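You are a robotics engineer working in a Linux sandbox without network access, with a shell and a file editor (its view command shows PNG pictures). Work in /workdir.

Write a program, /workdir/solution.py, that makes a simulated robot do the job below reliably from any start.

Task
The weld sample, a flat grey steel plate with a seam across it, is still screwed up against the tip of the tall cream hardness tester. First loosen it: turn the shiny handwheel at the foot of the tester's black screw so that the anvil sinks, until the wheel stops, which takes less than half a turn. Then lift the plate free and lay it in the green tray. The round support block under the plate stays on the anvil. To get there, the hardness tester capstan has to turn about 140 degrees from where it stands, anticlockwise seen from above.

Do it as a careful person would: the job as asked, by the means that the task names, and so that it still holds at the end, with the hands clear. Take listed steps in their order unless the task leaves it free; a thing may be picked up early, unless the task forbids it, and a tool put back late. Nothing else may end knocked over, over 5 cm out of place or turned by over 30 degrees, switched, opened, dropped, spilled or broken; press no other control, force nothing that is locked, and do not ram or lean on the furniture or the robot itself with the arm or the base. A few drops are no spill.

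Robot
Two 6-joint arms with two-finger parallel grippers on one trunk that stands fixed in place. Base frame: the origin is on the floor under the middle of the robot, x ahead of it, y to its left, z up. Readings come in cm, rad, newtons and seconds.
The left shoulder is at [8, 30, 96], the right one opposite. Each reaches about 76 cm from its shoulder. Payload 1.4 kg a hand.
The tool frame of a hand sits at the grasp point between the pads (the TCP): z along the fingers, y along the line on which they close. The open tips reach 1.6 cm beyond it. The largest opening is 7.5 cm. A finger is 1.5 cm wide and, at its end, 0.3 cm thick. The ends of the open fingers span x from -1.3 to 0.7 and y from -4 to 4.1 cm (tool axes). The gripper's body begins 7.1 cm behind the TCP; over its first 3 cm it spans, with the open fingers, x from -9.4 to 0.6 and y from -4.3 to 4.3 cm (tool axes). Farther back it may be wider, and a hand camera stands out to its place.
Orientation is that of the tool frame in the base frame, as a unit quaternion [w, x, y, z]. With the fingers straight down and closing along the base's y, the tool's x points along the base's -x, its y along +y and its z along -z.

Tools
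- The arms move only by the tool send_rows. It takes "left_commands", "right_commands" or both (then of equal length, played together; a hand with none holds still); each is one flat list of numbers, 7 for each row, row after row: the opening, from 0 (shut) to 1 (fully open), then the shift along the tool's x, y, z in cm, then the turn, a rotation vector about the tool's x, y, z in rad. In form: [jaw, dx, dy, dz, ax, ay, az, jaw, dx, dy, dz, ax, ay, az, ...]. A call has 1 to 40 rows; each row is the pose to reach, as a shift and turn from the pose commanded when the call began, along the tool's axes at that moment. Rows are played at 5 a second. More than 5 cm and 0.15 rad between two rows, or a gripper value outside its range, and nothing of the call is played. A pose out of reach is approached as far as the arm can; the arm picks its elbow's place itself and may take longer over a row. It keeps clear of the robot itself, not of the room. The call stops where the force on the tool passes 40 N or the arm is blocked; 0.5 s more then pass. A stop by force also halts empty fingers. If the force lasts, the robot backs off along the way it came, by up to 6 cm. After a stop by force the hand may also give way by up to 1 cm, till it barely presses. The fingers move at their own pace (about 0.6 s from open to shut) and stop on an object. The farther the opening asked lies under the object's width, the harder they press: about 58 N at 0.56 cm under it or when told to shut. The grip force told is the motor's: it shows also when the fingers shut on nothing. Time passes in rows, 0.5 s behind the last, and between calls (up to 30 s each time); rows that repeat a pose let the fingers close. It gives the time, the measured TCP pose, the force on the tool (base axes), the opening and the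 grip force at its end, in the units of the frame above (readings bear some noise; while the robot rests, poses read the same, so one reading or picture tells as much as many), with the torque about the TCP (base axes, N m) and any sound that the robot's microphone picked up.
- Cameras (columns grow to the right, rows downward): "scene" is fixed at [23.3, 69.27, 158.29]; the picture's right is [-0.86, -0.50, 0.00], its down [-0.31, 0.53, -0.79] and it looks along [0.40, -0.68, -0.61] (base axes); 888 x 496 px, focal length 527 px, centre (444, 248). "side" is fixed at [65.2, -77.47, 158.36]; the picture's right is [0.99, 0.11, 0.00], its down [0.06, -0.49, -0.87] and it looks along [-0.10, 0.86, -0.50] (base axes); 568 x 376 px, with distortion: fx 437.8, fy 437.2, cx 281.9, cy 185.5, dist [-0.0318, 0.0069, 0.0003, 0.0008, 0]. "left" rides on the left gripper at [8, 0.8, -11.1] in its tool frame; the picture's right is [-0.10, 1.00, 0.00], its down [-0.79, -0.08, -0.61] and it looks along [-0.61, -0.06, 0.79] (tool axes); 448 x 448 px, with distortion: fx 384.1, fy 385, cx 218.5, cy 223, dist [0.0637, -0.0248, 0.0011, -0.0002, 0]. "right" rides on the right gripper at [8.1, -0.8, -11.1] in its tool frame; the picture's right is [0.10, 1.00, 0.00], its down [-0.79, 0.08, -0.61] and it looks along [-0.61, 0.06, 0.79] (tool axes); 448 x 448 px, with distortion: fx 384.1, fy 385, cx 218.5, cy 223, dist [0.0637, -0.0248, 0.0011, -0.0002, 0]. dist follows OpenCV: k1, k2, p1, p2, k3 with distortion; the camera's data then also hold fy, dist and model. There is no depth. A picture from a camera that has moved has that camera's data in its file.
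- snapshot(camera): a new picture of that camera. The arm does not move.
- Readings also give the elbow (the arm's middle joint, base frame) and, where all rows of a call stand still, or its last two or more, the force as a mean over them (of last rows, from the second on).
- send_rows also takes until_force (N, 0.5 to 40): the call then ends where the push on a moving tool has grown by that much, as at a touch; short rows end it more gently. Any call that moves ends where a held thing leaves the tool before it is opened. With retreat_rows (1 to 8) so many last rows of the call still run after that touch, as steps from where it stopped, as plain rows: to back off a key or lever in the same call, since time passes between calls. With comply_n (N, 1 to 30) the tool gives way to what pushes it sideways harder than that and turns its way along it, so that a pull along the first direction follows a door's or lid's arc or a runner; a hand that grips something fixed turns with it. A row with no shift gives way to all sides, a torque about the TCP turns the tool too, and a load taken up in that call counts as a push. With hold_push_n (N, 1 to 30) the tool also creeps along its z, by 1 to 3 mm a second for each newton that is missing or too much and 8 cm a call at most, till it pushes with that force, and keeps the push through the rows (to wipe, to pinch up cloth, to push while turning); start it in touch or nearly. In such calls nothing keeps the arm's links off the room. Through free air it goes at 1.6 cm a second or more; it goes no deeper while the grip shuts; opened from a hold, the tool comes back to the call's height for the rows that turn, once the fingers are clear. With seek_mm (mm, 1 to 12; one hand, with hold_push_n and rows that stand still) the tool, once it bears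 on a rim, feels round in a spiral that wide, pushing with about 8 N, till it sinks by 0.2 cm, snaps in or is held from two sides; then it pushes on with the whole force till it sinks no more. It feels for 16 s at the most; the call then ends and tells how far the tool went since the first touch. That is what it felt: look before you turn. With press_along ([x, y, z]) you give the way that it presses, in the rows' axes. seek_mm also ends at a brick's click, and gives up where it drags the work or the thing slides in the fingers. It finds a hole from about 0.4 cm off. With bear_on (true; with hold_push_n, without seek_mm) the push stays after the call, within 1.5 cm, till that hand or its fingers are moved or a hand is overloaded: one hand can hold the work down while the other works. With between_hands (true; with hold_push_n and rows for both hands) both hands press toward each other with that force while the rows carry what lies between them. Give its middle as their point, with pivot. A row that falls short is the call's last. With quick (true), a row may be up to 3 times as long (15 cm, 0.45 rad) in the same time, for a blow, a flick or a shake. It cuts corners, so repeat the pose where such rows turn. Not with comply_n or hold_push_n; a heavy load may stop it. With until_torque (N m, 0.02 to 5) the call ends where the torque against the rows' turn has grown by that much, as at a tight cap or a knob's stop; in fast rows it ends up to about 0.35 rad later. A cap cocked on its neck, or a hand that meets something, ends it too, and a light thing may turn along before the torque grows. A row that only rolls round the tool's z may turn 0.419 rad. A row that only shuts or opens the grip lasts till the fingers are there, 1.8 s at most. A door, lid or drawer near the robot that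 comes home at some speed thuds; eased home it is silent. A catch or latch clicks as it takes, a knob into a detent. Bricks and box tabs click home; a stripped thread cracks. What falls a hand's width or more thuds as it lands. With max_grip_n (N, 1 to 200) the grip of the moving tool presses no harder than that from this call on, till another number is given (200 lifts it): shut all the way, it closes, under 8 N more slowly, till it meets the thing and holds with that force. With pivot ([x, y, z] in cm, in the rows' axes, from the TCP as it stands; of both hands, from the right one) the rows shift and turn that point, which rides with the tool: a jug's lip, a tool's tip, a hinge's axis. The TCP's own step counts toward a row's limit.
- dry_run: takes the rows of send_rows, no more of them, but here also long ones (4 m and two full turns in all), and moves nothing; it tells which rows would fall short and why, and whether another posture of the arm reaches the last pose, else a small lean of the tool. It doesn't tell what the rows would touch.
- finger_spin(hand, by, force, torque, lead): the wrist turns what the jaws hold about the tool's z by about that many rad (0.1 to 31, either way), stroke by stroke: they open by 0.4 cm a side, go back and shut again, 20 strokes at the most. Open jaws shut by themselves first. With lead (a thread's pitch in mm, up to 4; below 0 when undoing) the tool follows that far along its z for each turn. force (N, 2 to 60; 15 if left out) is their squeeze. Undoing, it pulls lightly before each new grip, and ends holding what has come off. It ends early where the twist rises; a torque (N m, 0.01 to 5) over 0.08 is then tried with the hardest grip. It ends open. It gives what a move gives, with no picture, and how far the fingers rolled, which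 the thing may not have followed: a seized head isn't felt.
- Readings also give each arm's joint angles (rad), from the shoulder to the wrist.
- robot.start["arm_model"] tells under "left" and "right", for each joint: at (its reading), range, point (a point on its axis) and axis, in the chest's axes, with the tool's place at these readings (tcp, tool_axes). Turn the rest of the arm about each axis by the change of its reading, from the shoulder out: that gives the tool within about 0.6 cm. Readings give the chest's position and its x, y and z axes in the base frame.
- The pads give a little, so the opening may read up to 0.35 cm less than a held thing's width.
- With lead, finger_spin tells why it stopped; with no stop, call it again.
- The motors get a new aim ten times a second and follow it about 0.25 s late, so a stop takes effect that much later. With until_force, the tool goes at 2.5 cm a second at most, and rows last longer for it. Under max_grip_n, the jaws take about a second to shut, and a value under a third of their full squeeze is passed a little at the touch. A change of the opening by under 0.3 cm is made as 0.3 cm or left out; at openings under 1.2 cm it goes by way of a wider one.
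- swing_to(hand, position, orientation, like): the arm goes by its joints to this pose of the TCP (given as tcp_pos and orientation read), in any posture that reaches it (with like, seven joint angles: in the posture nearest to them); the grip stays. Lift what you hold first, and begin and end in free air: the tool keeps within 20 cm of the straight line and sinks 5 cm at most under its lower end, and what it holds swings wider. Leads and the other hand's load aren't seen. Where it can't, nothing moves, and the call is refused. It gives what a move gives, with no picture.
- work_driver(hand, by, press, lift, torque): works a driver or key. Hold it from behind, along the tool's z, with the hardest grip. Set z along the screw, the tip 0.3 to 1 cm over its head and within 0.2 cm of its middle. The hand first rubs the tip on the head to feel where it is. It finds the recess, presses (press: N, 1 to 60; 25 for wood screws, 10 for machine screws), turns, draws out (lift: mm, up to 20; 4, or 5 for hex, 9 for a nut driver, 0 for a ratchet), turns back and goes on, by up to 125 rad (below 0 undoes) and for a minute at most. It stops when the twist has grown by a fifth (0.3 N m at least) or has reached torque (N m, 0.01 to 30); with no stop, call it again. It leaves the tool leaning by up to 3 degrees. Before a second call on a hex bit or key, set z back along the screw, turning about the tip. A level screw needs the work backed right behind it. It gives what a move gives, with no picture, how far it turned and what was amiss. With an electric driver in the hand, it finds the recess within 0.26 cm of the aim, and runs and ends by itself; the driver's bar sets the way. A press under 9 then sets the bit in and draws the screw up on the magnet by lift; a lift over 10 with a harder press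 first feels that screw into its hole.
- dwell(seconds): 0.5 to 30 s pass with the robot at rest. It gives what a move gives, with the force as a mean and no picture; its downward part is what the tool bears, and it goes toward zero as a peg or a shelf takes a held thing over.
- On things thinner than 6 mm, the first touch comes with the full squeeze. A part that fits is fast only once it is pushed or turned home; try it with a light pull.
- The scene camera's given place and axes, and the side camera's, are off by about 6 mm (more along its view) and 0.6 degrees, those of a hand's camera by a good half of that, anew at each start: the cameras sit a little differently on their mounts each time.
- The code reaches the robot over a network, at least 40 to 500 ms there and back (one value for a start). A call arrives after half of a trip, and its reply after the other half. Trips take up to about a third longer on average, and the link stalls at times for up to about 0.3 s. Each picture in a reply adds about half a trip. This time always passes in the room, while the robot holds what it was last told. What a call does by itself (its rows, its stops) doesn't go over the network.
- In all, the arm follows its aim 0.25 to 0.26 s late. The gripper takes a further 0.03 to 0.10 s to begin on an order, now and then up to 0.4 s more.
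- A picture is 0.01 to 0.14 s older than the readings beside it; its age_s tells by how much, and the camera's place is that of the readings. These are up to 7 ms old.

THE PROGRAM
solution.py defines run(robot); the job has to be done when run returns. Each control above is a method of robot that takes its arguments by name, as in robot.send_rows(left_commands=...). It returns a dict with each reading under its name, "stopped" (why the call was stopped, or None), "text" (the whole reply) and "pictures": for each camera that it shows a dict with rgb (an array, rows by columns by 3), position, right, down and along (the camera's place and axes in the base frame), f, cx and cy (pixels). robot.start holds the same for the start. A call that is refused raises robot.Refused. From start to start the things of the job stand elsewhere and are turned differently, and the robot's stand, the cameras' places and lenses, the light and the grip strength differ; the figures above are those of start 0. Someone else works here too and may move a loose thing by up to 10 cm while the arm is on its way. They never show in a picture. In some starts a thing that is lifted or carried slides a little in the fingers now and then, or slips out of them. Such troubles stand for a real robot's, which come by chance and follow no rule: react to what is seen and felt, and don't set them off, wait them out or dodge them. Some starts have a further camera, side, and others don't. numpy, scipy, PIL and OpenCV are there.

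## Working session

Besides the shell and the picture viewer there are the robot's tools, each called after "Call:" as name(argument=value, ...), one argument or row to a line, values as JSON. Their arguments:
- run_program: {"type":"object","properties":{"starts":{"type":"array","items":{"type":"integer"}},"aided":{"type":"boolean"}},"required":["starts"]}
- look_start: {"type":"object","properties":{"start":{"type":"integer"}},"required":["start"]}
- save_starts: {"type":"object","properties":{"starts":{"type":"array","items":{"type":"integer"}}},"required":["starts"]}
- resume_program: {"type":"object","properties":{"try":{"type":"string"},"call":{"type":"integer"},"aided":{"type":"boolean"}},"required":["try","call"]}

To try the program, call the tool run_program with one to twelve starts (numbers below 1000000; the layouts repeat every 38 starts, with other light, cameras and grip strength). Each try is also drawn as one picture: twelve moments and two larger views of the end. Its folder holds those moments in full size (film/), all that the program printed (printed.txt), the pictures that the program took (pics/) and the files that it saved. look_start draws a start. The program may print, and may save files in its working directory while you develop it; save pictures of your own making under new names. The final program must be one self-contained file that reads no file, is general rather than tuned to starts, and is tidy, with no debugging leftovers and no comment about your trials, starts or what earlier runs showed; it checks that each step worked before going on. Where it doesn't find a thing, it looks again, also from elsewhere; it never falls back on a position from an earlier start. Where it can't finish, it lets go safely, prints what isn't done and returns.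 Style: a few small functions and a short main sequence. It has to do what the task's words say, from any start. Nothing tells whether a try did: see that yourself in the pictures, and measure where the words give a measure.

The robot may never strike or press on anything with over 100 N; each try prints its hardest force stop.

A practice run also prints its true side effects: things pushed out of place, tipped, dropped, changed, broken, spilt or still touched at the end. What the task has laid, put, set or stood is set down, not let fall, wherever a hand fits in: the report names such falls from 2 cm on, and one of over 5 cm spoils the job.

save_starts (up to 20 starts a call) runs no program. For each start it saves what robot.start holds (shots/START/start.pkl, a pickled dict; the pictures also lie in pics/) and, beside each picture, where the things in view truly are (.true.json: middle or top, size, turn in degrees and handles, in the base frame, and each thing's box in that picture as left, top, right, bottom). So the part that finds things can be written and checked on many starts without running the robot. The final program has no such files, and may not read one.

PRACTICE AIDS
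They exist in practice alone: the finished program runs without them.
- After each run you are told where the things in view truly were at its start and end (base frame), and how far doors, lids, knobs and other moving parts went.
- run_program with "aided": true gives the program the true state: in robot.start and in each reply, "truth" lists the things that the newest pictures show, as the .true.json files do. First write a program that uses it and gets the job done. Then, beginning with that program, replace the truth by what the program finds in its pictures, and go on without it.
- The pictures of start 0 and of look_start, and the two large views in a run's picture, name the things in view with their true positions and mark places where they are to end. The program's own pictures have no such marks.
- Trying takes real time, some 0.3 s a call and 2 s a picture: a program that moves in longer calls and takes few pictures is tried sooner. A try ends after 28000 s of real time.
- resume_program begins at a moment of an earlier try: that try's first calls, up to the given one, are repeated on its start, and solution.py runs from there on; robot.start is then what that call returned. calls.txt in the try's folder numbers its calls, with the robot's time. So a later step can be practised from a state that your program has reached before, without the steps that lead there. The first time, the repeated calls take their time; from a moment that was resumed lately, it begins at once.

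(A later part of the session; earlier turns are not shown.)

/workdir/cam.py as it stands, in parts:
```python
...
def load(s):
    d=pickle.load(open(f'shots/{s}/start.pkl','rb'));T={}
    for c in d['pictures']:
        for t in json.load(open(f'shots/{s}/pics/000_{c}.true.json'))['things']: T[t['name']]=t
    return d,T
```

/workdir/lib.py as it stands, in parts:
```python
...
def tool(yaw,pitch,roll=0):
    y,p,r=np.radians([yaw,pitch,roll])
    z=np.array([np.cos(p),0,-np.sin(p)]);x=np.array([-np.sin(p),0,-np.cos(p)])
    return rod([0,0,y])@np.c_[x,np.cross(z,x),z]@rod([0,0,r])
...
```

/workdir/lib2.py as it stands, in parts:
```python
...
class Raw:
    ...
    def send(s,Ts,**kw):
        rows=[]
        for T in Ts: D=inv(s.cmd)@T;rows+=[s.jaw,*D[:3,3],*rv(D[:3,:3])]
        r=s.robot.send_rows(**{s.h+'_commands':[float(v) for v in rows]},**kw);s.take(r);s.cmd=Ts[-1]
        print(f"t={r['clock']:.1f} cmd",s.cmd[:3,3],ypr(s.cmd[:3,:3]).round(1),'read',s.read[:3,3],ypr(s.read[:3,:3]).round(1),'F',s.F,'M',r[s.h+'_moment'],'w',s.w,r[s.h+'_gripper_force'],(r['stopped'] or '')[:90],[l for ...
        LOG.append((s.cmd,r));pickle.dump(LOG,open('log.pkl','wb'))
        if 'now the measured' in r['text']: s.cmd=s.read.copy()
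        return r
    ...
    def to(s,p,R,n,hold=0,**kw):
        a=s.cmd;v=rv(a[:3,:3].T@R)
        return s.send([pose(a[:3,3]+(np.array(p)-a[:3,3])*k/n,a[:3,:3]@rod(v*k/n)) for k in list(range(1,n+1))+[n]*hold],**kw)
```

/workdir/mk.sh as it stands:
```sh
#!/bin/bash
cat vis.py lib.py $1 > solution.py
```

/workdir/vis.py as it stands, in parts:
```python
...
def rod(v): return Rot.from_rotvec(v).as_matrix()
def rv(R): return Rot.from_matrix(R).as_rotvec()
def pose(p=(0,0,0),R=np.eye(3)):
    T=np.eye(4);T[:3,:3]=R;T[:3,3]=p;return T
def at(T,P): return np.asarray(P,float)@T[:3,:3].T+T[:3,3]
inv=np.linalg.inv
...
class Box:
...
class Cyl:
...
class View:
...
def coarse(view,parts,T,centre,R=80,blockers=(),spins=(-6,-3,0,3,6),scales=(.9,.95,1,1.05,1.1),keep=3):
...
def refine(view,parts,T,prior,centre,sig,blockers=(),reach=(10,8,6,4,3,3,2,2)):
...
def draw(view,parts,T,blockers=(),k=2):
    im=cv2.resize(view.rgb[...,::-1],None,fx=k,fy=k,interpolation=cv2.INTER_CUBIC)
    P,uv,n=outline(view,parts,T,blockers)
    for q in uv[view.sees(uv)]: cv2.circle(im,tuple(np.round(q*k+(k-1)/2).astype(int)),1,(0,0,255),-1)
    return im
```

Call:
run_program(
  starts=[11],
)

```text
start 11: the program ran to its end; ended at 135 s after 56 calls; force stops 0; side effects: none; picture: runs/006_start11/film.png
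truly, at the start (base frame, cm): hardness tester capstan middle [74.1, 5.1, 100.2], turned to 140.4 degrees (shut 0.0, open 1260.0); weld sample middle [72.0, 5.0, 119.2], turned -180.0 degrees; tested tray inside top [55.1, -22.4, 86.4], turned 91.0 degrees; tested tray middle [55.1, -22.4, 89.0], turned 91.0 degrees; spring plunger middle [61.5, -34.0, 87.8], turned -90.0 degrees; blue plunger pin middle [61.5, -34.0, 90.4], slid to -0.0 (shut 0.0, open 1.8); spring plunger middle [61.5, -41.0, 87.8], turned -90.0 degrees; red plunger pin middle [61.5, -41.0, 90.4], slid to -0.0 (shut 0.0, open 1.8); spring plunger middle [61.5, -48.0, 87.8], turned -90.0 degrees; hardness test block middle [70.0, -15.0, 87.5], turned -90.0 degrees; hardness test block middle [78.5, -15.0, 87.5], turned -90.0 degrees; spring tester power button middle [78.4, -42.8, 107.5], slid to -0.0 (shut 0.0, open 0.3)
truly, at the end (base frame, cm): hardness tester capstan middle [74.1, 5.1, 100.2], turned to 140.4 degrees (shut 0.0, open 1260.0); weld sample middle [72.0, 5.0, 119.2], turned -180.0 degrees; tested tray inside top [55.1, -22.4, 86.4], turned 91.0 degrees; tested tray middle [55.1, -22.4, 89.0], turned 91.0 degrees; spring plunger middle [61.5, -34.0, 87.8], turned -90.0 degrees; blue plunger pin middle [61.5, -34.0, 90.4], slid to -0.0 (shut 0.0, open 1.8); spring plunger middle [61.5, -41.0, 87.8], turned -90.0 degrees; red plunger pin middle [61.5, -41.0, 90.4], slid to -0.0 (shut 0.0, open 1.8); hardness tester anvil middle [74.2, 5.0, 108.3], slid to 0.39 (shut 0.0, open 3.5); spring plunger middle [61.5, -48.0, 87.8], turned -90.0 degrees; hardness test block middle [74.2, 5.0, 116.9], turned -180.0 degrees; hardness tester indenter middle [74.2, 5.0, 122.4], slid to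 -0.0 (shut 0.0, open 0.6); hardness test block middle [70.0, -15.0, 87.5], turned -90.0 degrees; hardness tester power button middle [64.6, 10.0, 134.7], slid to -0.0 (shut 0.0, open 0.3); hardness tester start button middle [64.6, 1.5, 135.2], slid to -0.0 (shut 0.0, open 0.3); hardness test block middle [78.5, -15.0, 87.5], turned -90.0 degrees
truly, parts that move: hardness tester capstan turns from 0 (shut) to 1260 (open) degrees: 140.4 at the start, 140.4 to 140.4 on the way, 140.4 at the end; blue plunger pin slides from 0 (shut) to 18 (open) mm: -0 at the start, -0 to -0 on the way, -0 at the end; red plunger pin slides from 0 (shut) to 18 (open) mm: -0 at the start, -0 to -0 on the way, -0 at the end; spring tester power button slides from 0 (shut) to 3 (open) mm: -0 at the start, -0 to -0 on the way, -0 at the end; hardness tester anvil slides from 0 (shut) to 35 (open) mm: 3.9 at the start, 3.9 to 3.9 on the way, 3.9 at the end; hardness tester power button slides from 0 (shut) to 3 (open) mm: -0 at the start, -0 to -0 on the way, -0 at the end; hardness tester indenter slides from 0 (shut) to 6 (open) mm: -0 at the start, -0 to -0 on the way, -0 at the end; hardness tester start button slides from 0 (shut) to 3 (open) mm: -0 at the start, -0 to -0 on the way, -0 at the end
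04] w 7.49 0.0  
t=86.0 cmd [ 46.13  13.19 109.29] [-9.4  5.5 -5.3] read [ 46.03  13.36 108.46] [-9.6  5.9 -4.6] F [ 3.3 -2.4  1.9] M [0.02, 0.09, -0.02] w 7.49 0.0  
t=89.2 cmd [ 48.69   8.49 113.22] [-19.   17.6  -2.1] read [ 48.39   8.86 112.63] [-18.4  16.9  -1.8] F [-3.   2.1 -2.4] M [-0.02, -0.05, 0.1] w 7.49 0.1  
t=92.5 cmd [ 54.75  15.96 109.9 ] [-32.6  15.4   5.5] read [ 54.05  16.01 109.15] [-32.4  15.9   5.5] F [-4.   0.2 -1.3] M [0.04, 0.07, 0.06] w 7.49 0.0  
t=95.7 cmd [ 53.01  10.15 113.47] [-25.6   9.7   7.5] read [ 52.84  10.34 111.93] [-25.7  11.1   7.9] F [ 1.7 -0.4 -0.7] M [0.05, 0.05, -0.03] w 7.49 0.0  
t=99.0 cmd [ 50.15  18.01 108.57] [-20.1  12.   -8.7] read [ 49.99  18.04 107.73] [-20.   12.4  -8.2] F [ 3.1 -0.9  0.5] M [0.04, 0.06, 0.01] w 7.49 0.1  
t=102.2 cmd [ 46.17  13.89 109.74] [-4.6  9.  13.5] read [ 46.01  14.13 109.08] [-4.7  8.9 13.7] F [ 3.5 -0.1  0.8] M [0.02, 0.07, -0.05] w 7.49 0.1  
t=105.5 cmd [ 49.14  16.72 106.7 ] [-20.9  17.    8.3] read [ 48.74  16.88 106.23] [-20.6  16.4   8.5] F [-3.6  0.4 -1.9] M [-0.03, -0.05, 0.02] w 7.49 0.0  
t=108.7 cmd [ 50.48  10.24 103.98] [-26.2  19.    7.9] read [ 49.97  10.75 103.21] [-25.8  19.2   8.5] F [-2.2  2.3 -0.6] M [0.02, 0.05, 0.01] w 7.49 0.0  
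t=112.0 cmd [ 49.51   8.78 110.62] [-25.2   9.3   5. ] read [ 49.26   9.04 108.99] [-25.   10.7   5.9] F [ 1.6 -0.9 -1.6] M [0.05, 0.04, -0.05] w 7.49 0.1  
t=115.2 cmd [ 43.25  13.16 106.26] [-14.1  14.4   1.6] read [ 43.26  13.25 105.87] [-14.2  13.9   2.1] F [ 3.  -1.9  1.5] M [-0.01, -0.06, -0.08] w 7.49 0.0  
t=118.5 cmd [ 52.08   9.72 112.26] [-9.2 21.7  9.3] read [ 51.66  10.02 111.94] [-9.3 21.   8.9] F [-2.9  3.1 -3.1] M [-0.09, -0.06, -0.03] w 7.49 0.1  
t=121.7 cmd [ 52.36  14.53 108.23] [-26.4  13.9  -6.2] read [ 52.18  14.66 107.36] [-26.3  14.4  -5.3] F [ 3.7 -1.2  1.8] M [0.09, 0.05, 0.06] w 7.49 0.0  
t=125.0 cmd [ 45.73  12.78 106.29] [-23.2   6.7   2.1] read [ 45.58  13.   105.52] [-23.3   6.8   2.3] F [ 2.5 -1.4  1.1] M [-0.01, 0.1, 0.01] w 7.49 0.0  
t=128.2 cmd [ 51.08  15.97 107.96] [-6.7 26.2  9.2] read [ 50.61  16.   107.52] [-7.2 25.3  9.3] F [-3.8  2.1 -2.3] M [-0.06, -0.03, -0.05] w 7.49 0.1  
t=131.5 cmd [ 42.9   15.69 109.02] [-11.6  18.    3.1] read [ 42.8   15.94 108.3 ] [-11.2  18.1   3.7] F [ 2.7 -0.7  2.6] M [0.06, 0.03, 0.02] w 7.49 0.1  
t=134.8 cmd [ 50.96  10.92 102.3 ] [-15.9   8.6   8.6] read [ 50.5   11.52 101.48] [-15.1   8.9   9.1] F [-4.   3.   0.2] M [0.02, 0.07, 0.01] w 7.49 0.0
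```

```bash
cd /workdir; sed -n '3,30p' runs/006_start11/printed.txt | sed -e 's/\[-20.  25. *-\?0.\] //' -e 's/cmd \[52. *10. */[/' | cut -c1-130; cat > t5.py <<'E'
import pickle,sys,kin,numpy as np
np.set_printoptions(precision=3,suppress=True,linewidth=200,floatmode='fixed',sign=' ')
L=pickle.load(open(sys.argv[1],'rb'));E=[];Tq=[]
for c,r in L:
    q=np.array(r['left_joint angles'])[kin.J]
    p,R,ax,pt=kin.fk('left',q)
    from lib import Rot
E
cat > t5.py <<'E'
import pickle,sys,kin,numpy as np
from scipy.spatial.transform import Rotation as Rot
np.set_printoptions(precision=3,suppress=True,linewidth=200,floatmode='fixed',sign=' ')
L=pickle.load(open(sys.argv[1],'rb'));E=[];Tq=[]
for c,r in L:
    q=np.array(r['left_joint angles'])[kin.J]
    p,R,ax,pt=kin.fk('left',q);Jm=np.vstack([np.cross(ax,p-pt).T/100,ax.T])
    Rr=Rot.from_quat(np.roll(r['left_orientation'],-1)).as_matrix()
    e=np.linalg.solve(Jm,np.r_[(c[:3,3]-r['left_tcp_pos'])/100,kin.Rot.from_matrix(c[:3,:3]@Rr.T).as_rotvec()])
    t=Jm.T@np.r_[r.get('left_mean force',r['left_ft_force']),r['left_moment']]
    E.append(e);Tq.append(t)
E=np.array(E);Tq=np.array(Tq)
for j in range(6):
    a=np.polyfit(E[30:,j],-Tq[30:,j],1);print(j,a,np.corrcoef(E[30:,j],-Tq[30:,j])[0,1],np.ptp(Tq[30:,j]))
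for e,t in zip(E[13:30],Tq[13:30]): print(e[1:4],-t[1:4])
E
python3 t5.py runs/006_start11/log.pkl
```

```text
t=6.5 cmd [ 52.  10. 100.] read [ 51.84  10.43 100.14] [-19.4  24.2   0.3] F [0.6 1.  1.5] M [0.01, 0.05, 0.01] w 7.49 0.1  
t=8.2 [98.] read [51.84 10.4  98.03] [-19.2  24.3   0.4] F [0.2 0.3 2.3] M [0.0, 0.08, 0.01] w 7.49 0.0  
t=9.8 [97.5] read [51.88 10.37 97.58] [-19.4  24.2   0.3] F [-0.3  0.2  2.2] M [-0.02, 0.04, 0.04] w 7.49 0.0  
t=11.5 [97.] read [51.89 10.36 97.  ] [-19.4  24.3   0.3] F [-0.6  0.   1.4] M [0.01, 0.08, 0.03] w 7.49 0.0  
t=13.1 [97.] read [51.88 10.36 96.99] [-19.4  24.3   0.3] F [ 0.2 -0.1  0.9] M [-0.01, 0.07, 0.02] w 7.49 0.0  
t=14.8 [97.5] read [51.88 10.35 97.01] [-19.4  24.3   0.3] F [-1.3  0.2 -1.1] M [-0.05, -0.06, 0.04] w 7.49 0.0  
t=16.4 [98.] read [51.7  10.45 96.81] [-19.4  25.1   0.5] F [-1.6  1.3 -2.5] M [-0.01, -0.04, 0.04] w 7.49 0.1  
t=18.1 [98.5] read [51.76 10.39 97.04] [-19.4  25.4   0.5] F [-0.1  0.1 -2.7] M [-0.04, -0.07, 0.04] w 7.49 0.1  
t=19.7 [99.] read [51.73 10.43 97.55] [-19.2  25.4   0.5] F [-0.4  1.4 -3.4] M [-0.01, -0.1, 0.04] w 7.49 0.1  
t=21.4 [99.5] read [51.77 10.41 98.02] [-19.3  25.5   0.5] F [ 0.  1. -3.] M [-0.06, -0.03, 0.03] w 7.49 0.0  
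t=23.0 cmd [ 52.  10. 100.] read [51.76 10.39 98.55] [-19.4  25.3   0.5] F [ 0.2  0.  -3.2] M [-0.06, -0.05, 0.01] w 7.49 0.1  
t=24.7 cmd [ 52.  10. 100.] read [51.77 10.39 98.57] [-19.4  25.3   0.5] F [ 0.4  0.  -2.7] M [-0.03, -0.07, 0.03] w 7.49 0.0  
t=26.3 [94.] read [51.95 10.27 93.99] [-19.5  24.2   0.4] F [-0.5  0.1  1.8] M [0.01, 0.07, 0.0] w 7.49 0.1  
t=28.0 [92.] read [52.01 10.27 92.04] [-19.4  24.2   0.3] F [0.9 0.3 1.7] M [0.03, 0.1, 0.04] w 7.49 0.0  
t=29.6 [91.] read [52.01 10.28 90.98] [-19.3  24.2   0.4] F [0.5 0.4 2. ] M [0.01, 0.06, 0.01] w 7.49 0.0  
t=31.3 [90.] read [52.04 10.28 90.01] [-19.4  24.2   0.3] F [ 0.3 -0.7  2.2] M [0.03, 0.06, 0.06] w 7.49 0.0  
t=33.0 [89.5] read [52.05 10.28 89.59] [-19.4  24.    0.4] F [ 0.5 -0.7  2.1] M [0.01, 0.07, 0.04] w 7.49 0.0  
t=34.6 [89.] read [52.11 10.21 89.49] [-19.6  23.4   0.3] F [-1.1  0.9  3.8] M [0.0, 0.14, 0.03] w 7.49 0.1  
t=36.2 [88.5] read [52.23 10.1  89.45] [-19.7  22.8   0.2] F [-1.6  0.5  4.6] M [-0.01, 0.2, 0.01] w 7.49 0.2  
t=37.9 [88.] read [52.43  9.96 89.42] [-20.   21.9   0. ] F [-3.   1.9  5.9] M [-0.01, 0.18, -0.03] w 7.49 0.1  
t=39.6 [88.] read [52.43  9.96 89.42] [-20.   21.9   0. ] F [-2.9  0.4  5.6] M [-0.04, 0.19, -0.09] w 7.49 0.1  
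t=41.2 [87.5] read [52.59  9.81 89.36] [-20.3  21.   -0.2] F [-2.5  2.7  6.6] M [-0.01, 0.21, -0.11] w 7.49 0.0  
t=42.9 [87.] read [52.77  9.69 89.32] [-20.5  20.1  -0.4] F [-3.8  2.1  8.4] M [-0.06, 0.21, -0.13] w 7.49 0.0  
t=44.5 [86.5] read [52.94  9.6  89.27] [-20.5  19.3  -0.6] F [-3.9  2.7  8.4] M [-0.11, 0.23, -0.13] w 7.49 0.0  
t=46.2 [86.] read [53.12  9.44 89.22] [-20.9  18.3  -0.8] F [-6.   2.1  9.4] M [-0.1, 0.27, -0.15] w 7.49 0.0  
t=47.8 [85.5] read [53.27  9.33 89.19] [-20.8  17.4  -1. ] F [-5.8  3.4  8.7] M [-0.15, 0.29, -0.22] w 7.49 0.1  
t=49.5 [85.] read [53.48  9.19 89.15] [-21.1  16.5  -1.3] F [-6.4  2.8  9.5] M [-0.11, 0.25, -0.19] w 7.49 0.1  
t=51.1 [84.] read [53.76  9.01 89.07] [-21.3  14.7  -1.5] F [-8.   3.7 10.9] M [-0.19, 0.27, -0.3] w 7.49 0.0  
0 [ 60.955   0.100] 0.6519255756350809 1.4859139392358485
1 [-8.487 -0.125] -0.1717932204458459 2.1770273287197996
2 [ 113.135    4.124] 0.9128883873409819 3.9575040326563684
3 [-29.525   0.774] -0.4610214314936004 2.2773294810887528
4 [-1.509 -0.037] -0.07266743109111334 0.64679007834249
5 [ 6.291 -0.044] 0.5322860539397902 0.24402268790009735
[-0.008 -0.047  0.050] [-1.179 -1.122 -0.480]
[ 0.005 -0.021  0.030] [ 0.947  0.840  0.374]
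[ 0.003 -0.017  0.028] [ 1.063  0.919  0.406]
[ 0.001 -0.017  0.031] [ 1.213  1.076  0.513]
[ 0.000 -0.016  0.030] [ 1.375  1.221  0.589]
[ 0.002 -0.016  0.032] [ 1.347  1.087  0.533]
[ 0.008 -0.017  0.036] [ 1.773  0.942  0.483]
[ 0.015 -0.013  0.037] [ 1.978  0.971  0.499]
[ 0.018 -0.010  0.046] [ 2.517  1.220  0.683]
[ 0.017 -0.010  0.046] [ 2.467  1.020  0.601]
[ 0.020 -0.009  0.059] [ 2.827  1.307  0.761]
[ 0.022 -0.006  0.069] [ 3.363  1.386  0.900]
[ 0.025 -0.004  0.079] [ 3.267  1.122  0.819]
[ 0.026 -0.000  0.092] [ 3.784  1.368  1.004]
[ 0.028  0.002  0.102] [ 4.148  1.515  1.154]
[ 0.028  0.007  0.114] [ 4.294  1.426  1.201]
[ 0.031  0.012  0.138] [ 5.079  1.592  1.513]
```

```bash
cd /workdir; cat > e4.py <<'E'
def run(robot):
    L=Raw(robot,'left');L.cmd=pose([40,30,89],tool(0,90));L.to([40,25,104],tool(0,70),6)
    R=tool(-20,25)
    L.to([52,10,92],R,14)
    print('open, continuous');L.to([52,10,76],R,32,8);print(L.r['text'][:200],L.r['stopped'])
    L.to([52,10,92],R,8)
    print('open, fast, long hold');L.to([52,10,88],R,6);L.to([52,10,79],R,6,25)
    L.to([52,10,92],R,8)
    print('open, down and up');L.to([52,10,88],R,6);L.send([pose([52,10,z],R) for z in [87,86,85,84,83,82,81,80,79,79,79,79,79,79,79,79,81,83,85,87,89,91]])
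    L.to([52,10,92],R,8)
    print('open, steps');L.to([52,10,88],R,8)
    for z in (86,84,83,82,81.5,81,80.5,80,79,78):
        L.to([52,10,z],R,4,2)
        if L.r['stopped']: break
    L.jaw=0;L.to([52,10,92],R,8)
    print('shut, steps')
    for z in (90,89,88,87.5,87,86.5,86,85.5,85,84):
        L.to([52,10,z],R,2,3)
        if L.r['stopped']: break
E
cat vis.py lib.py lib2.py e4.py > solution.py
```

```text
(no output)
```

Call:
run_program(
  starts=[11],
  aided=true,
)

```text
start 11: the program ran to its end; ended at 46 s after 24 calls; force stops 4, the hardest at 40 N; side effects: none; picture: runs/007_start11/film.png
truly, at the start (base frame, cm): hardness tester capstan middle [74.1, 5.1, 100.2], turned to 140.4 degrees (shut 0.0, open 1260.0); weld sample middle [72.0, 5.0, 119.2], turned -180.0 degrees; tested tray inside top [55.1, -22.4, 86.4], turned 91.0 degrees; tested tray middle [55.1, -22.4, 89.0], turned 91.0 degrees; spring plunger middle [61.5, -34.0, 87.8], turned -90.0 degrees; blue plunger pin middle [61.5, -34.0, 90.4], slid to -0.0 (shut 0.0, open 1.8); spring plunger middle [61.5, -41.0, 87.8], turned -90.0 degrees; red plunger pin middle [61.5, -41.0, 90.4], slid to -0.0 (shut 0.0, open 1.8); spring plunger middle [61.5, -48.0, 87.8], turned -90.0 degrees; hardness test block middle [70.0, -15.0, 87.5], turned -90.0 degrees; hardness test block middle [78.5, -15.0, 87.5], turned -90.0 degrees; spring tester power button middle [78.4, -42.8, 107.5], slid to -0.0 (shut 0.0, open 0.3)
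truly, at the end (base frame, cm): hardness tester capstan middle [74.1, 5.1, 100.2], turned to 140.4 degrees (shut 0.0, open 1260.0); weld sample middle [72.0, 5.0, 119.2], turned -180.0 degrees; tested tray inside top [55.1, -22.4, 86.4], turned 91.0 degrees; tested tray middle [55.1, -22.4, 89.0], turned 91.0 degrees; spring plunger middle [61.5, -34.0, 87.8], turned -90.0 degrees; blue plunger pin middle [61.5, -34.0, 90.4], slid to -0.0 (shut 0.0, open 1.8); spring plunger middle [61.5, -41.0, 87.8], turned -90.0 degrees; red plunger pin middle [61.5, -41.0, 90.4], slid to -0.0 (shut 0.0, open 1.8); spring plunger middle [61.5, -48.0, 87.8], turned -90.0 degrees; hardness tester anvil middle [74.2, 5.0, 108.3], slid to 0.39 (shut 0.0, open 3.5); hardness test block middle [70.0, -15.0, 87.5], turned -90.0 degrees; hardness test block middle [78.5, -15.0, 87.5], turned -90.0 degrees; hardness test block middle [74.2, 5.0, 116.9], turned -180.0 degrees; hardness tester indenter middle [74.2, 5.0, 122.4], slid to -0.0 (shut 0.0, open 0.6); spring tester power button middle [78.4, -42.8, 107.5], slid to -0.0 (shut 0.0, open 0.3)
truly, parts that move: hardness tester capstan turns from 0 (shut) to 1260 (open) degrees: 140.4 at the start, 140.4 to 140.4 on the way, 140.4 at the end; blue plunger pin slides from 0 (shut) to 18 (open) mm: -0 at the start, -0 to -0 on the way, -0 at the end; red plunger pin slides from 0 (shut) to 18 (open) mm: -0 at the start, -0 to -0 on the way, -0 at the end; spring tester power button slides from 0 (shut) to 3 (open) mm: -0 at the start, -0 to -0 on the way, -0 at the end; hardness tester anvil slides from 0 (shut) to 35 (open) mm: 3.9 at the start, 3.9 to 3.9 on the way, 3.9 at the end; hardness tester power button slides from 0 (shut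) to 3 (open) mm: -0 at the start, -0 to -0 on the way, -0 at the end; hardness tester indenter slides from 0 (shut) to 6 (open) mm: -0 at the start, -0 to -0 on the way, -0 at the end
9, -0.11] w 7.49 0.1  
t=19.0 cmd [52. 10. 91.] [-20.  25.   0.] read [52.84  9.42 89.51] [-21.2  19.8  -1.1] F [-0.2  1.   0.9] M [-0.03, -0.02, -0.01] w 7.49 0.1 stopped in row 4 (left hand): the force on the tool passed its limit at 40 N (the readings 
t=21.2 cmd [52. 10. 92.] [-20.  25.  -0.] read [51.75 10.11 90.94] [-19.9  26.4  -0.2] F [ 2.1 -0.5 -2.5] M [-0.06, -0.06, -0.02] w 7.49 0.0  
open, steps
t=23.5 cmd [52. 10. 88.] [-20.  25.   0.] read [52.24  9.81 89.39] [-20.2  23.7  -0.5] F [-2.   2.   5.6] M [-0.06, 0.19, -0.06] w 7.49 0.1  
t=25.4 cmd [52. 10. 86.] [-20.  25.   0.] read [52.92  9.27 89.23] [-21.   20.   -1.3] F [-5.   4.1  7.9] M [-0.09, 0.28, -0.19] w 7.49 0.1  
t=26.6 cmd [52. 10. 84.] [-20.  25.   0.] read [53.27  9.08 89.58] [-21.2  17.7  -1.7] F [-2.8  2.2  1.7] M [-0.07, -0.05, -0.05] w 7.49 0.0 stopped in row 4 (left hand): the force on the tool passed its limit at 40 N (the readings 
t=28.9 cmd [52. 10. 92.] [-20.  25.   0.] read [51.72 10.19 90.74] [-19.9  27.   -0.1] F [-1.   0.4 -4.1] M [-0.1, -0.1, 0.02] w 0.0 39.0  
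shut, steps
t=30.6 cmd [52. 10. 90.] [-20.  25.   0.] read [52.1   9.94 90.31] [-19.9  25.4  -0.2] F [ 0.2 -0.8  1.8] M [-0.02, 0.07, -0.03] w 0.0 39.2  
t=32.2 cmd [52. 10. 89.] [-20.  25.   0.] read [52.05  9.93 89.41] [-20.   25.3  -0.2] F [-0.5  0.6  3.2] M [-0.01, 0.15, -0.04] w 0.0 39.0  
t=33.9 cmd [52. 10. 88.] [-20.  25.   0.] read [52.3   9.87 89.34] [-20.   23.9  -0.3] F [-3.6  2.2  6.4] M [0.03, 0.15, -0.02] w 0.0 38.9  
t=35.5 cmd [52.  10.  87.5] [-20.  25.   0.] read [52.5   9.77 89.31] [-20.   23.   -0.4] F [-3.   1.4  6.4] M [0.01, 0.22, -0.06] w 0.0 39.3  
t=37.2 cmd [52. 10. 87.] [-20.  25.   0.] read [52.64  9.67 89.26] [-20.   22.   -0.4] F [-3.6  2.2  7.6] M [0.01, 0.2, -0.05] w 0.0 39.3  
t=38.9 cmd [52.  10.  86.5] [-20.  25.   0.] read [52.86  9.57 89.23] [-20.1  21.2  -0.5] F [-4.9  2.3  8. ] M [-0.02, 0.19, -0.02] w 0.0 38.6  
t=40.5 cmd [52. 10. 86.] [-20.  25.   0.] read [53.08  9.47 89.2 ] [-20.1  20.2  -0.6] F [-4.4  2.3  9.7] M [0.06, 0.19, -0.03] w 0.0 39.4  
t=42.1 cmd [52.  10.  85.5] [-20.  25.   0.] read [53.25  9.36 89.16] [-20.1  19.2  -0.6] F [-5.   2.   8.7] M [0.06, 0.17, -0.05] w 0.0 39.0  
t=43.8 cmd [52. 10. 85.] [-20.  25.   0.] read [53.43  9.29 89.14] [-20.2  18.4  -0.7] F [-4.9  2.4  9.8] M [0.09, 0.18, -0.09] w 0.0 39.3  
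t=45.5 cmd [52. 10. 84.] [-20.  25.   0.] read [53.72  9.14 89.07] [-20.1  16.4  -0.9] F [-8.5  4.4 12. ] M [0.03, 0.2, -0.05] w 0.0 39.3
```

```bash
cd /workdir; sed -e 's/\[-20.  25. *-\?0.\] //' -e 's/cmd \[52. *10. */[/' -e 's/M \[[^]]*\]//' runs/007_start11/printed.txt | cut -c1-175 | head -24
```

```text
t=1.8 cmd [ 40.  25. 104.] [ 0. 70.  0.] read [ 39.88  25.17 102.85] [ 0.3 70.5  0.3] F [-3.5  2.  -4.1]  w 7.49 0.1  
t=5.3 [92.] read [52.01 10.43 92.14] [-19.3  24.2   0.4] F [1.1 1.  3.3]  w 7.49 0.0  
open, continuous
t=8.3 [76.] read [52.89  9.84 89.64] [-20.3  19.4  -0.4] F [-0.3 -0.9  1.1]  w 7.49 0.1 stopped in row 13 (left hand): the force on the tool passed its limit at 40 N (the read
clock: 8.3
left_tcp_pos: [52.89, 9.84, 89.64]
left_orientation: [0.568, 0.141, 0.804, -0.104]
left_ft_force: [-0.3, -0.9, 1.1]
left_moment: [-0.03, -0.07, -0.03]
left_width: 7.49
left_gripper_force: 0 stopped in row 13 (left hand): the force on the tool passed its limit at 40 N (the readings are from after the stop); the commanded pose is now the measu
t=10.6 [92.] read [51.68 10.2  90.84] [-20.3  26.3  -0.1] F [ 3.1 -0.6 -3.2]  w 7.49 0.0  
open, fast, long hold
t=12.5 [88.] read [52.26  9.8  89.39] [-20.5  23.5  -0.3] F [-2.1  1.5  5.1]  w 7.49 0.1  
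t=13.5 [79.] read [52.51  9.66 89.59] [-20.8  22.   -0.7] F [ 0.4 -0.2  0.7]  w 7.49 0.1 stopped in row 2 (left hand): the force on the tool passed its limit at 40 N (the read
t=15.8 [92.] read [51.77 10.19 90.87] [-20.1  26.1   0.1] F [ 4.1 -0.7 -3.4]  w 7.49 0.1  
open, down and up
t=17.6 [88.] read [52.26  9.76 89.39] [-20.5  23.3  -0.2] F [-3.8  1.8  5. ]  w 7.49 0.1  
t=19.0 [91.] read [52.84  9.42 89.51] [-21.2  19.8  -1.1] F [-0.2  1.   0.9]  w 7.49 0.1 stopped in row 4 (left hand): the force on the tool passed its limit at 40 N (the read
t=21.2 [92.] read [51.75 10.11 90.94] [-19.9  26.4  -0.2] F [ 2.1 -0.5 -2.5]  w 7.49 0.0  
open, steps
t=23.5 [88.] read [52.24  9.81 89.39] [-20.2  23.7  -0.5] F [-2.   2.   5.6]  w 7.49 0.1  
t=25.4 [86.] read [52.92  9.27 89.23] [-21.   20.   -1.3] F [-5.   4.1  7.9]  w 7.49 0.1  
t=26.6 [84.] read [53.27  9.08 89.58] [-21.2  17.7  -1.7] F [-2.8  2.2  1.7]  w 7.49 0.0 stopped in row 4 (left hand): the force on the tool passed its limit at 40 N (the read
```

```bash
cd /workdir
cat > lib.py <<'E'
import pickle
np.set_printoptions(precision=2,suppress=True,linewidth=200)
def tool(yaw,pitch,roll=0):
    y,p,r=np.radians([yaw,pitch,roll])
    return rod([0,0,y])@rod([0,p+np.pi/2,0])@rod([0,0,r])
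def ypr(R):
    z=R[:,2];yaw=np.degrees(np.arctan2(z[1],z[0]));p=-np.degrees(np.arcsin(z[2]));return np.array([yaw,p,np.degrees(rv(tool(yaw,p).T@R)[2])]).round(1)
def quat(q): return Rot.from_quat(np.roll(q,-1)).as_matrix()
def gap(A,B): return np.r_[B[:3,3]-A[:3,3],rv(B[:3,:3]@A[:3,:3].T)]
def moved(T,x): return pose(T[:3,3]+x[:3],rod(x[3:])@T[:3,:3])
def ahead(T,z,x=0): return T@pose((x,0,z))
def line(A,B,step=2.5):
    g=gap(A,B);n=int(np.ceil(max(np.linalg.norm(g[:3])/step,np.linalg.norm(g[3:])/.1,1)))
    return [moved(A,g*k/n) for k in range(1,n+1)]
LOG=[]
WRIST=pose((-4.4,0,-24))
JOINTS=[0,1,3,4,5,6]
KP=np.array([80,80,80,10,10,10.])
FRIC=np.array([.007,.012,.012,.008,.008,.008])
WEIGHT=8.1
class Arm:
    def __init__(s,robot,h,model=None):
        s.robot=robot;s.h=h;s.jaw=robot.start[h+'_width']/7.5;s.err=np.zeros(6);s.take(robot.start);s.aim=s.read;s.trim=np.zeros(6);s.com=np.zeros(3)
        m=(model or robot.start['arm_model'])[h]
        s.q0,s.limits,s.points,s.axes=(np.array(m[k])[JOINTS] for k in ('at','range','point','axis'))
        s.axes/=np.linalg.norm(s.axes,axis=1,keepdims=True)
        s.chest=pose(robot.start['chest position'],np.array(robot.start['chest axes']).T);s.home=pose(m['tcp'],Rot.from_matrix(np.array(m['tool_axes']).T).as_matrix())
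    def fk(s,q):
        T=s.chest;ax=[];pt=[]
        for a,p,d in zip(s.axes,s.points,q-s.q0):
            ax.append(T[:3,:3]@a);pt.append(at(T,p));Q=rod(a*d);T=T@pose(p-Q@p,Q)
        T=T@s.home;ax=np.array(ax)
        return T,np.vstack([np.cross(ax,T[:3,3]-pt).T,ax.T])
    def ik(s,T,q):
        W=np.array([1,1,1,20,20,20.])
        for _ in range(30):
            F,J=s.fk(q);e=gap(F,T)*W;J=J*W[:,None]
            if np.linalg.norm(e)<.02: break
            d=np.linalg.solve(J.T@J+np.eye(6),J.T@e);q=np.clip(q+d*min(1,.5/np.abs(d).max()),*s.limits.T)
        return q,np.linalg.norm(e)
    def take(s,r):
        s.r=r;s.read=pose(r[s.h+'_tcp_pos'],quat(r[s.h+'_orientation']));s.F=np.array(r[s.h+'_ft_force']);s.w=r[s.h+'_width'];s.q=np.array(r[s.h+'_joint angles'])[JOINTS]
    @property
    def T(s): return moved(s.read@WRIST,s.err)@inv(WRIST)
    def as_read(s,T): return moved(T@WRIST,-s.err)@inv(WRIST)
    def calibrate(s,T): s.err=gap(s.read@WRIST,T@WRIST)
    def path(s,poses,load=0,trim=0,**kw):
        q=s.ik(s.read,s.q)[0];aims=[];lead=np.zeros(6)
        for T,w in zip(poses,np.broadcast_to(load,len(poses))):
            T=s.as_read(T);q1=s.ik(T,q)[0];F,J=s.fk(q1);lead=np.clip(lead+2*(q1-q),-FRIC,FRIC);q=q1
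            sag=J.T@np.r_[0,0,1,np.cross(F[:3,:3]@s.com,(0,0,1))]*w/100/KP
            aims.append(moved(T,gap(F,s.fk(q+lead+sag+trim)[0])))
        s.goal=q
        out=[];last=s.aim
        for A in aims:
            g=gap(last,A);n=int(max(np.linalg.norm(g[:3])/4.8,np.linalg.norm(g[3:])/.145))+1
            out+=[moved(last,g*k/n) for k in range(1,n+1)];last=A
        for i in range(0,len(out),40):
            rows=[]
            for A in out[i:i+40]: D=inv(s.aim)@A;rows+=[s.jaw,*D[:3,3],*rv(D[:3,:3])]
            r=s.robot.send_rows(**{s.h+'_commands':[float(v) for v in rows]},**kw);s.take(r);s.aim=A
            e=gap(poses[-1],s.T);g=gap(s.read,A)
            print(f"t={r['clock']:.1f} {s.h[0]}{len(rows)//7} p",s.T[:3,3],ypr(s.T[:3,:3]),'e',e[:3],'lag %.1f %.0f'%(np.linalg.norm(g[:3]),np.degrees(np.linalg.norm(g[3:]))),'F',s.F,'w',s.w,r[s.h+'_gripper_force'],'elb %.2f'%s.q[2],(r['stopped'] or '')[:85],[l for l in r['text'].split('\n') if not l.startswith(('left','right','chest','clock','truth','stop'))] or '')
            if r['stopped']: s.aim=s.read;break
        return r
    def go(s,T,jaw=None,step=2.5,**kw):
        if jaw is not None: s.jaw=jaw
        return s.path(line(s.T,T,step),**kw)
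    def settle(s,T,tol=.25,**kw):
        s.go(T,**kw);trim=0;kw.pop('jaw',0);kw.pop('step',0)
        for k in range(3):
            if np.linalg.norm(gap(s.T,T)[:3])<tol: break
            trim=trim+.7*(s.goal-s.ik(s.read,s.q)[0]);s.path([T],trim=trim,**kw)
    def grip(s,jaw,load=0,**kw):
        s.jaw=jaw;return s.path([s.T],load,**kw)
    def view(s,tag=''):
        r=s.robot.snapshot(camera=s.h);v=View(r['pictures'][s.h],True);v.T=s.T@inv(s.read)@v.T;v.reply=r
        LOG.append((tag,s.h,r,v.T,s.T,s.read,s.w));pickle.dump(LOG,open('log.pkl','wb'));return v
    def fix(s,T0,parts,c=(0,0,112),tag=''):
        v=s.view(tag)
        T,g,f=max((refine(v,parts,T,T0,c,[3,3,3,.08,.08,.08],BL) for T in [T0]+coarse(v,parts,T0,c,blockers=BL)),key=lambda b:b[1])
        old=s.T;s.calibrate(T0@inv(T)@old);d=gap(old,s.T)
        print('  fix %.0f %.2f'%(g,f),'moved',d[:3],np.degrees(d[3:]),'total',s.err[:3],np.degrees(s.err[3:]))
        cv2.imwrite(f'fit{len(LOG):02d}.png',draw(v,parts,T,BL,1))
def tell(r):
    o=[]
    for t in r.get('truth',[]):
        if t['name']=='weld sample': o+=['plate',t['centre'],t['yaw'],t['tilt']]
        if t['name']=='hardness tester capstan': o+=['wheel',t['now']]
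        if t['name']=='hardness test block' and t['centre'][2]>100: o+=['blk',t['centre'][:2]]
    print('    truth',*o)
def snap(robot,cam='scene'):
    r=robot.snapshot(camera=cam);tell(r);return r
def truth(r,name):
    for t in r.get('truth',[]):
        if t['name']==name: return t
def peg(a,z=0): a=np.radians(a);return np.array([5.5*np.cos(a),5.5*np.sin(a),z])
def tester(a=129.6,sink=0,plate=True):
    P=[Cyl(7.5,99,100.8),Cyl(1.65,101.8,113.4-sink,rims=False),Cyl(4,113.4-sink,115.4-sink),Cyl(3.2,115.4-sink,118.4-sink),Cyl(2,123.5,127.1),Cyl(.53,120.8,123.5,rims=False)]
    if plate: P.append(Box((-7.7,-3,118.4-sink),(3.3,3,120-sink)))
    if a is not None: P.append(Cyl(.65,100.8,105.05,peg(a)[:2]))
    return P
BL=[Box((-10.2,-10.5,86),(30,10.5,98.4)),Box((-6,-8,127.2),(30,8,160))]
E
sed -i 's/^def rod(v): .*/def rod(v): return cv2.Rodrigues(np.asarray(v,float))[0]/' vis.py
cat > e5.py <<'E'
def run(robot):
    L=Arm(robot,'left')
    piv=np.array(truth(robot.start,'hardness tester capstan')['pivot'])*[1,1,0];T0=pose(piv)
    az=np.degrees(np.arctan2(piv[1]-30,piv[0]-6))
    L.go(pose([40,28,106],tool(0,70)))
    L.go(pose(piv+(-24,3,112),tool(az/2,35)));L.fix(T0,tester())
    R=tool(az,8);a0=129.6
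    G=lambda a: ahead(pose(piv+peg(a,103.6),R),-.3)
    L.go(ahead(G(a0),-6));L.fix(T0,tester())
    L.settle(ahead(G(a0),-3),jaw=.5)
    L.settle(G(a0),step=1)
    L.grip(0,max_grip_n=20)
    L.path([G(a) for a in np.linspace(a0,225,25)[1:]]);snap(robot)
    L.grip(.45);L.go(ahead(L.T,-6))
    R=tool(az,8,-90)
    P=lambda a: ahead(pose(piv+peg(a,103.6),R),-2.25,.3)
    L.go(ahead(P(225),-5),jaw=1);L.fix(T0,tester(225,.26))
    L.settle(ahead(P(225),-1.5),jaw=0,max_grip_n=10);L.view()
    L.path(line(L.T,P(225),.5)+[P(a) for a in np.linspace(225,262,12)[1:]]);snap(robot)
    L.path([P(a) for a in np.linspace(262,282,12)[1:]],until_force=20);snap(robot)
    L.go(ahead(L.T,-6));L.grip(1);L.fix(T0,tester(270,.39));snap(robot)
    L.go(pose(piv+(-20,0,114),tool(az/2,10)));L.fix(T0,tester(270,.39))
    g=pose(piv+(-4.5,0,118.9),tool(0,-10))
    L.go(pose((-11,0,0))@g);L.fix(T0,tester(270,.39),(0,0,118))
    L.settle(pose((-6,0,0))@g);L.fix(T0,tester(270,.39),(0,0,118))
    L.settle(g,step=1);L.view();snap(robot)
    L.grip(0,max_grip_n=200);snap(robot);L.view()
    L.com=np.array([0,0,2.3]);g=L.T
    for w in (3,5,6.5):
        L.path([g]*2,w);snap(robot)
    L.path([g]*2+line(g,pose((-12,0,0))@g,1)+[pose((-12,0,0))@g]*15,8.1);snap(robot)
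E
./mk.sh e5.py; cat > show.sh <<'E'
#!/bin/bash
d=$(ls -d runs/* | tail -${1:-1} | head -1); sed -e 's/stopped in row/STOP/' -e 's/([a-z]* hand): //' -e 's/(the readings.*//' -e 's/plate \[7[27].0, [0-9]*.0, 11[89].[0-9]\] -\?180.0 0//' -e 's/  */ /g' $d/printed.txt | cut -c1-190
E
chmod +x show.sh
```

```text
(no output)
```

Call:
run_program(
  starts=[11],
  aided=true,
)

```text
start 11: the program ran to its end; ended at 68 s after 50 calls; force stops 0; side effects: weld sample is still touched; picture: runs/008_start11/film.png
truly, at the start (base frame, cm): hardness tester capstan middle [74.1, 5.1, 100.2], turned to 140.4 degrees (shut 0.0, open 1260.0); weld sample middle [72.0, 5.0, 119.2], turned -180.0 degrees; tested tray inside top [55.1, -22.4, 86.4], turned 91.0 degrees; tested tray middle [55.1, -22.4, 89.0], turned 91.0 degrees; spring plunger middle [61.5, -34.0, 87.8], turned -90.0 degrees; blue plunger pin middle [61.5, -34.0, 90.4], slid to -0.0 (shut 0.0, open 1.8); spring plunger middle [61.5, -41.0, 87.8], turned -90.0 degrees; red plunger pin middle [61.5, -41.0, 90.4], slid to -0.0 (shut 0.0, open 1.8); spring plunger middle [61.5, -48.0, 87.8], turned -90.0 degrees; hardness test block middle [70.0, -15.0, 87.5], turned -90.0 degrees; hardness test block middle [78.5, -15.0, 87.5], turned -90.0 degrees; spring tester power button middle [78.4, -42.8, 107.5], slid to -0.0 (shut 0.0, open 0.3)
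truly, at the end (base frame, cm): hardness tester capstan middle [74.1, 5.1, 100.2], turned to 149.0 degrees (shut 0.0, open 1260.0); weld sample middle [60.2, 4.7, 111.8], turned -180.0 degrees; tested tray inside top [55.1, -22.4, 86.4], turned 91.0 degrees; hardness test block middle [74.2, 5.0, 116.9], turned -180.0 degrees; hardness tester anvil middle [74.2, 5.0, 108.3], slid to 0.41 (shut 0.0, open 3.5); tested tray middle [55.1, -22.4, 89.0], turned 91.0 degrees; hardness tester indenter middle [74.2, 5.0, 122.4], slid to -0.0 (shut 0.0, open 0.6); spring plunger middle [61.5, -34.0, 87.8], turned -90.0 degrees; blue plunger pin middle [61.5, -34.0, 90.4], slid to -0.0 (shut 0.0, open 1.8); hardness tester power button middle [64.6, 10.0, 134.7], slid to -0.0 (shut 0.0, open 0.3); hardness tester start button middle [64.6, 1.5, 135.2], slid to -0.0 (shut 0.0, open 0.3); spring plunger middle [61.5, -41.0, 87.8], turned -90.0 degrees; red plunger pin middle [61.5, -41.0, 90.4], slid to -0.0 (shut 0.0, open 1.8); spring plunger middle [61.5, -48.0, 87.8], turned -90.0 degrees; hardness test block middle [70.0, -15.0, 87.5], turned -90.0 degrees; hardness test block middle [78.5, -15.0, 87.5], turned -90.0 degrees
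truly, parts that move: hardness tester capstan turns from 0 (shut) to 1260 (open) degrees: 140.4 at the start, 123.9 to 149.3 on the way, 149 at the end; blue plunger pin slides from 0 (shut) to 18 (open) mm: -0 at the start, -0 to -0 on the way, -0 at the end; red plunger pin slides from 0 (shut) to 18 (open) mm: -0 at the start, -0 to -0 on the way, -0 at the end; spring tester power button slides from 0 (shut) to 3 (open) mm: -0 at the start, -0 to -0 on the way, -0 at the end; hardness tester anvil slides from 0 (shut) to 35 (open) mm: 3.9 at the start, 3.4 to 4.1 on the way, 4.1 at the end; hardness tester power button slides from 0 (shut) to 3 (open) mm: -0 at the start, -0 to -0 on the way, -0 at the end; hardness tester indenter slides from 0 (shut) to 6 (open) mm: -0 at the start, -0 to -0 on the way, -0 at the end; hardness tester start button slides from 0 (shut) to 3 (open) mm: -0 at the start, -0 to -0 on the way, -0 at the end
66.83   2.86 105.36] [-19.1   8.3 -89.8] e [ 0.09 -0.06  0.65] lag 0.7 2 F [1.9 0.4 1.2] w 7.45 0.0 elb 1.52  
  fix 90 0.36 moved [-1.   -0.18  0.07] [ 0.27 -0.31 -0.01] total [ 0.55  0.21 -0.41] [ 3.1   4.3  -0.47]
    truth wheel 149.0 plate [72.0, 5.0, 119.2] -180.0 0 blk [74.2, 5.0]
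t=46.0 l16 p [ 53.89   4.81 113.22] [-10.3   9.4   0.4] e [-0.31 -0.19 -0.78] lag 0.7 1 F [ 5.9 -3.   2. ] w 7.45 0.1 elb 1.64  
  fix 186 0.61 moved [-0.23  0.23 -0.85] [ 1.08 -0.3  -0.45] total [ 0.32  0.46 -1.3 ] [ 4.2   3.99 -0.88]
t=48.2 l4 p [ 58.38   4.83 118.66] [ -0.  -11.2  -0.2] e [-0.32 -0.17 -0.24] lag 0.5 1 F [-1.6  3.1  1.3] w 7.45 0.0 elb 1.54  
  fix 76 0.55 moved [ 0.33  0.14 -0.16] [ 0.76  0.54 -0.1 ] total [ 0.64  0.65 -1.23] [ 4.96  4.54 -0.97]
t=50.0 l3 p [ 63.43   5.09 118.94] [ -0.  -11.2  -0.4] e [-0.27  0.09  0.04] lag 0.8 2 F [-7.2  4.  -3.3] w 7.45 0.1 elb 1.30  
t=50.9 l1 p [ 63.63   4.89 118.78] [ -0.1 -10.7  -0.5] e [-0.07 -0.11 -0.12] lag 0.6 2 F [-9.7  5.6 -4.2] w 7.45 0.0 elb 1.28  
  fix 96 0.69 moved [ 0.09 -0.28 -0.26] [-0.3  -2.24  0.7 ] total [ 0.76  0.06 -2.45] [ 4.65  2.32 -0.18]
t=53.3 l6 p [ 69.48   5.03 119.01] [  0.1 -11.4  -0.6] e [-0.22  0.03  0.11] lag 0.8 2 F [-10.4   5.   -4.5] w 7.45 0.0 elb 0.84  
    truth wheel 149.1 plate [72.0, 5.0, 119.2] -180.0 0 blk [74.2, 5.0]
t=55.1 l1 p [ 69.31   4.75 119.15] [ -0.2 -13.4  -1.2] e [-0.17 -0.28  0.14] lag 0.3 2 F [12.  -6.9  3.9] w 5.97 51.7 elb 0.88  
    truth wheel 149.1 plate [72.0, 5.0, 119.2] 180.0 2 blk [74.2, 5.0]
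t=56.8 l3 p [ 69.12   4.64 119.34] [ -0.4 -15.1  -1.6] e [-0.19 -0.11  0.18] lag 4.0 5 F [ 9.  -5.4  1.2] w 5.97 51.4 elb 0.93  
    truth wheel 149.1 plate [71.9, 5.0, 119.3] 180.0 3 blk [74.2, 5.0]
t=58.7 l2 p [ 69.19   4.73 119.06] [ -0.3 -14.9  -1.4] e [-0.12 -0.02 -0.09] lag 6.7 9 F [-0.5  0.  -0.9] w 5.97 50.7 elb 0.93 stopped in row 2 (left hand): the arm was blocked; the commanded pose is now the meas 
    truth wheel 149.0 plate [71.9, 5.0, 119.3] 180.0 3 blk [74.2, 5.0]
t=60.1 l3 p [ 69.25   4.76 119.56] [ -0.1 -14.3  -2. ] e [-0.06  0.01  0.41] lag 8.3 13 F [-10.7   5.3 -12.1] w 5.97 51.3 elb 0.89  
    truth wheel 149.0 plate [72.0, 4.9, 119.3] 180.0 2 blk [74.2, 5.0]
t=67.3 l29 p [ 57.88   4.31 112.75] [-1.1 -4.   5.6] e [ 0.57 -0.44 -6.4 ] lag 16.1 28 F [ 0.8 -0.2 -6.2] w 5.97 50.8 elb 1.62 stopped in row 29 (left hand): the arm was blocked; the commanded pose is now the mea 
    truth wheel 149.0 plate [60.2, 4.7, 111.8] -180.0 15 blk [74.2, 5.0]
```

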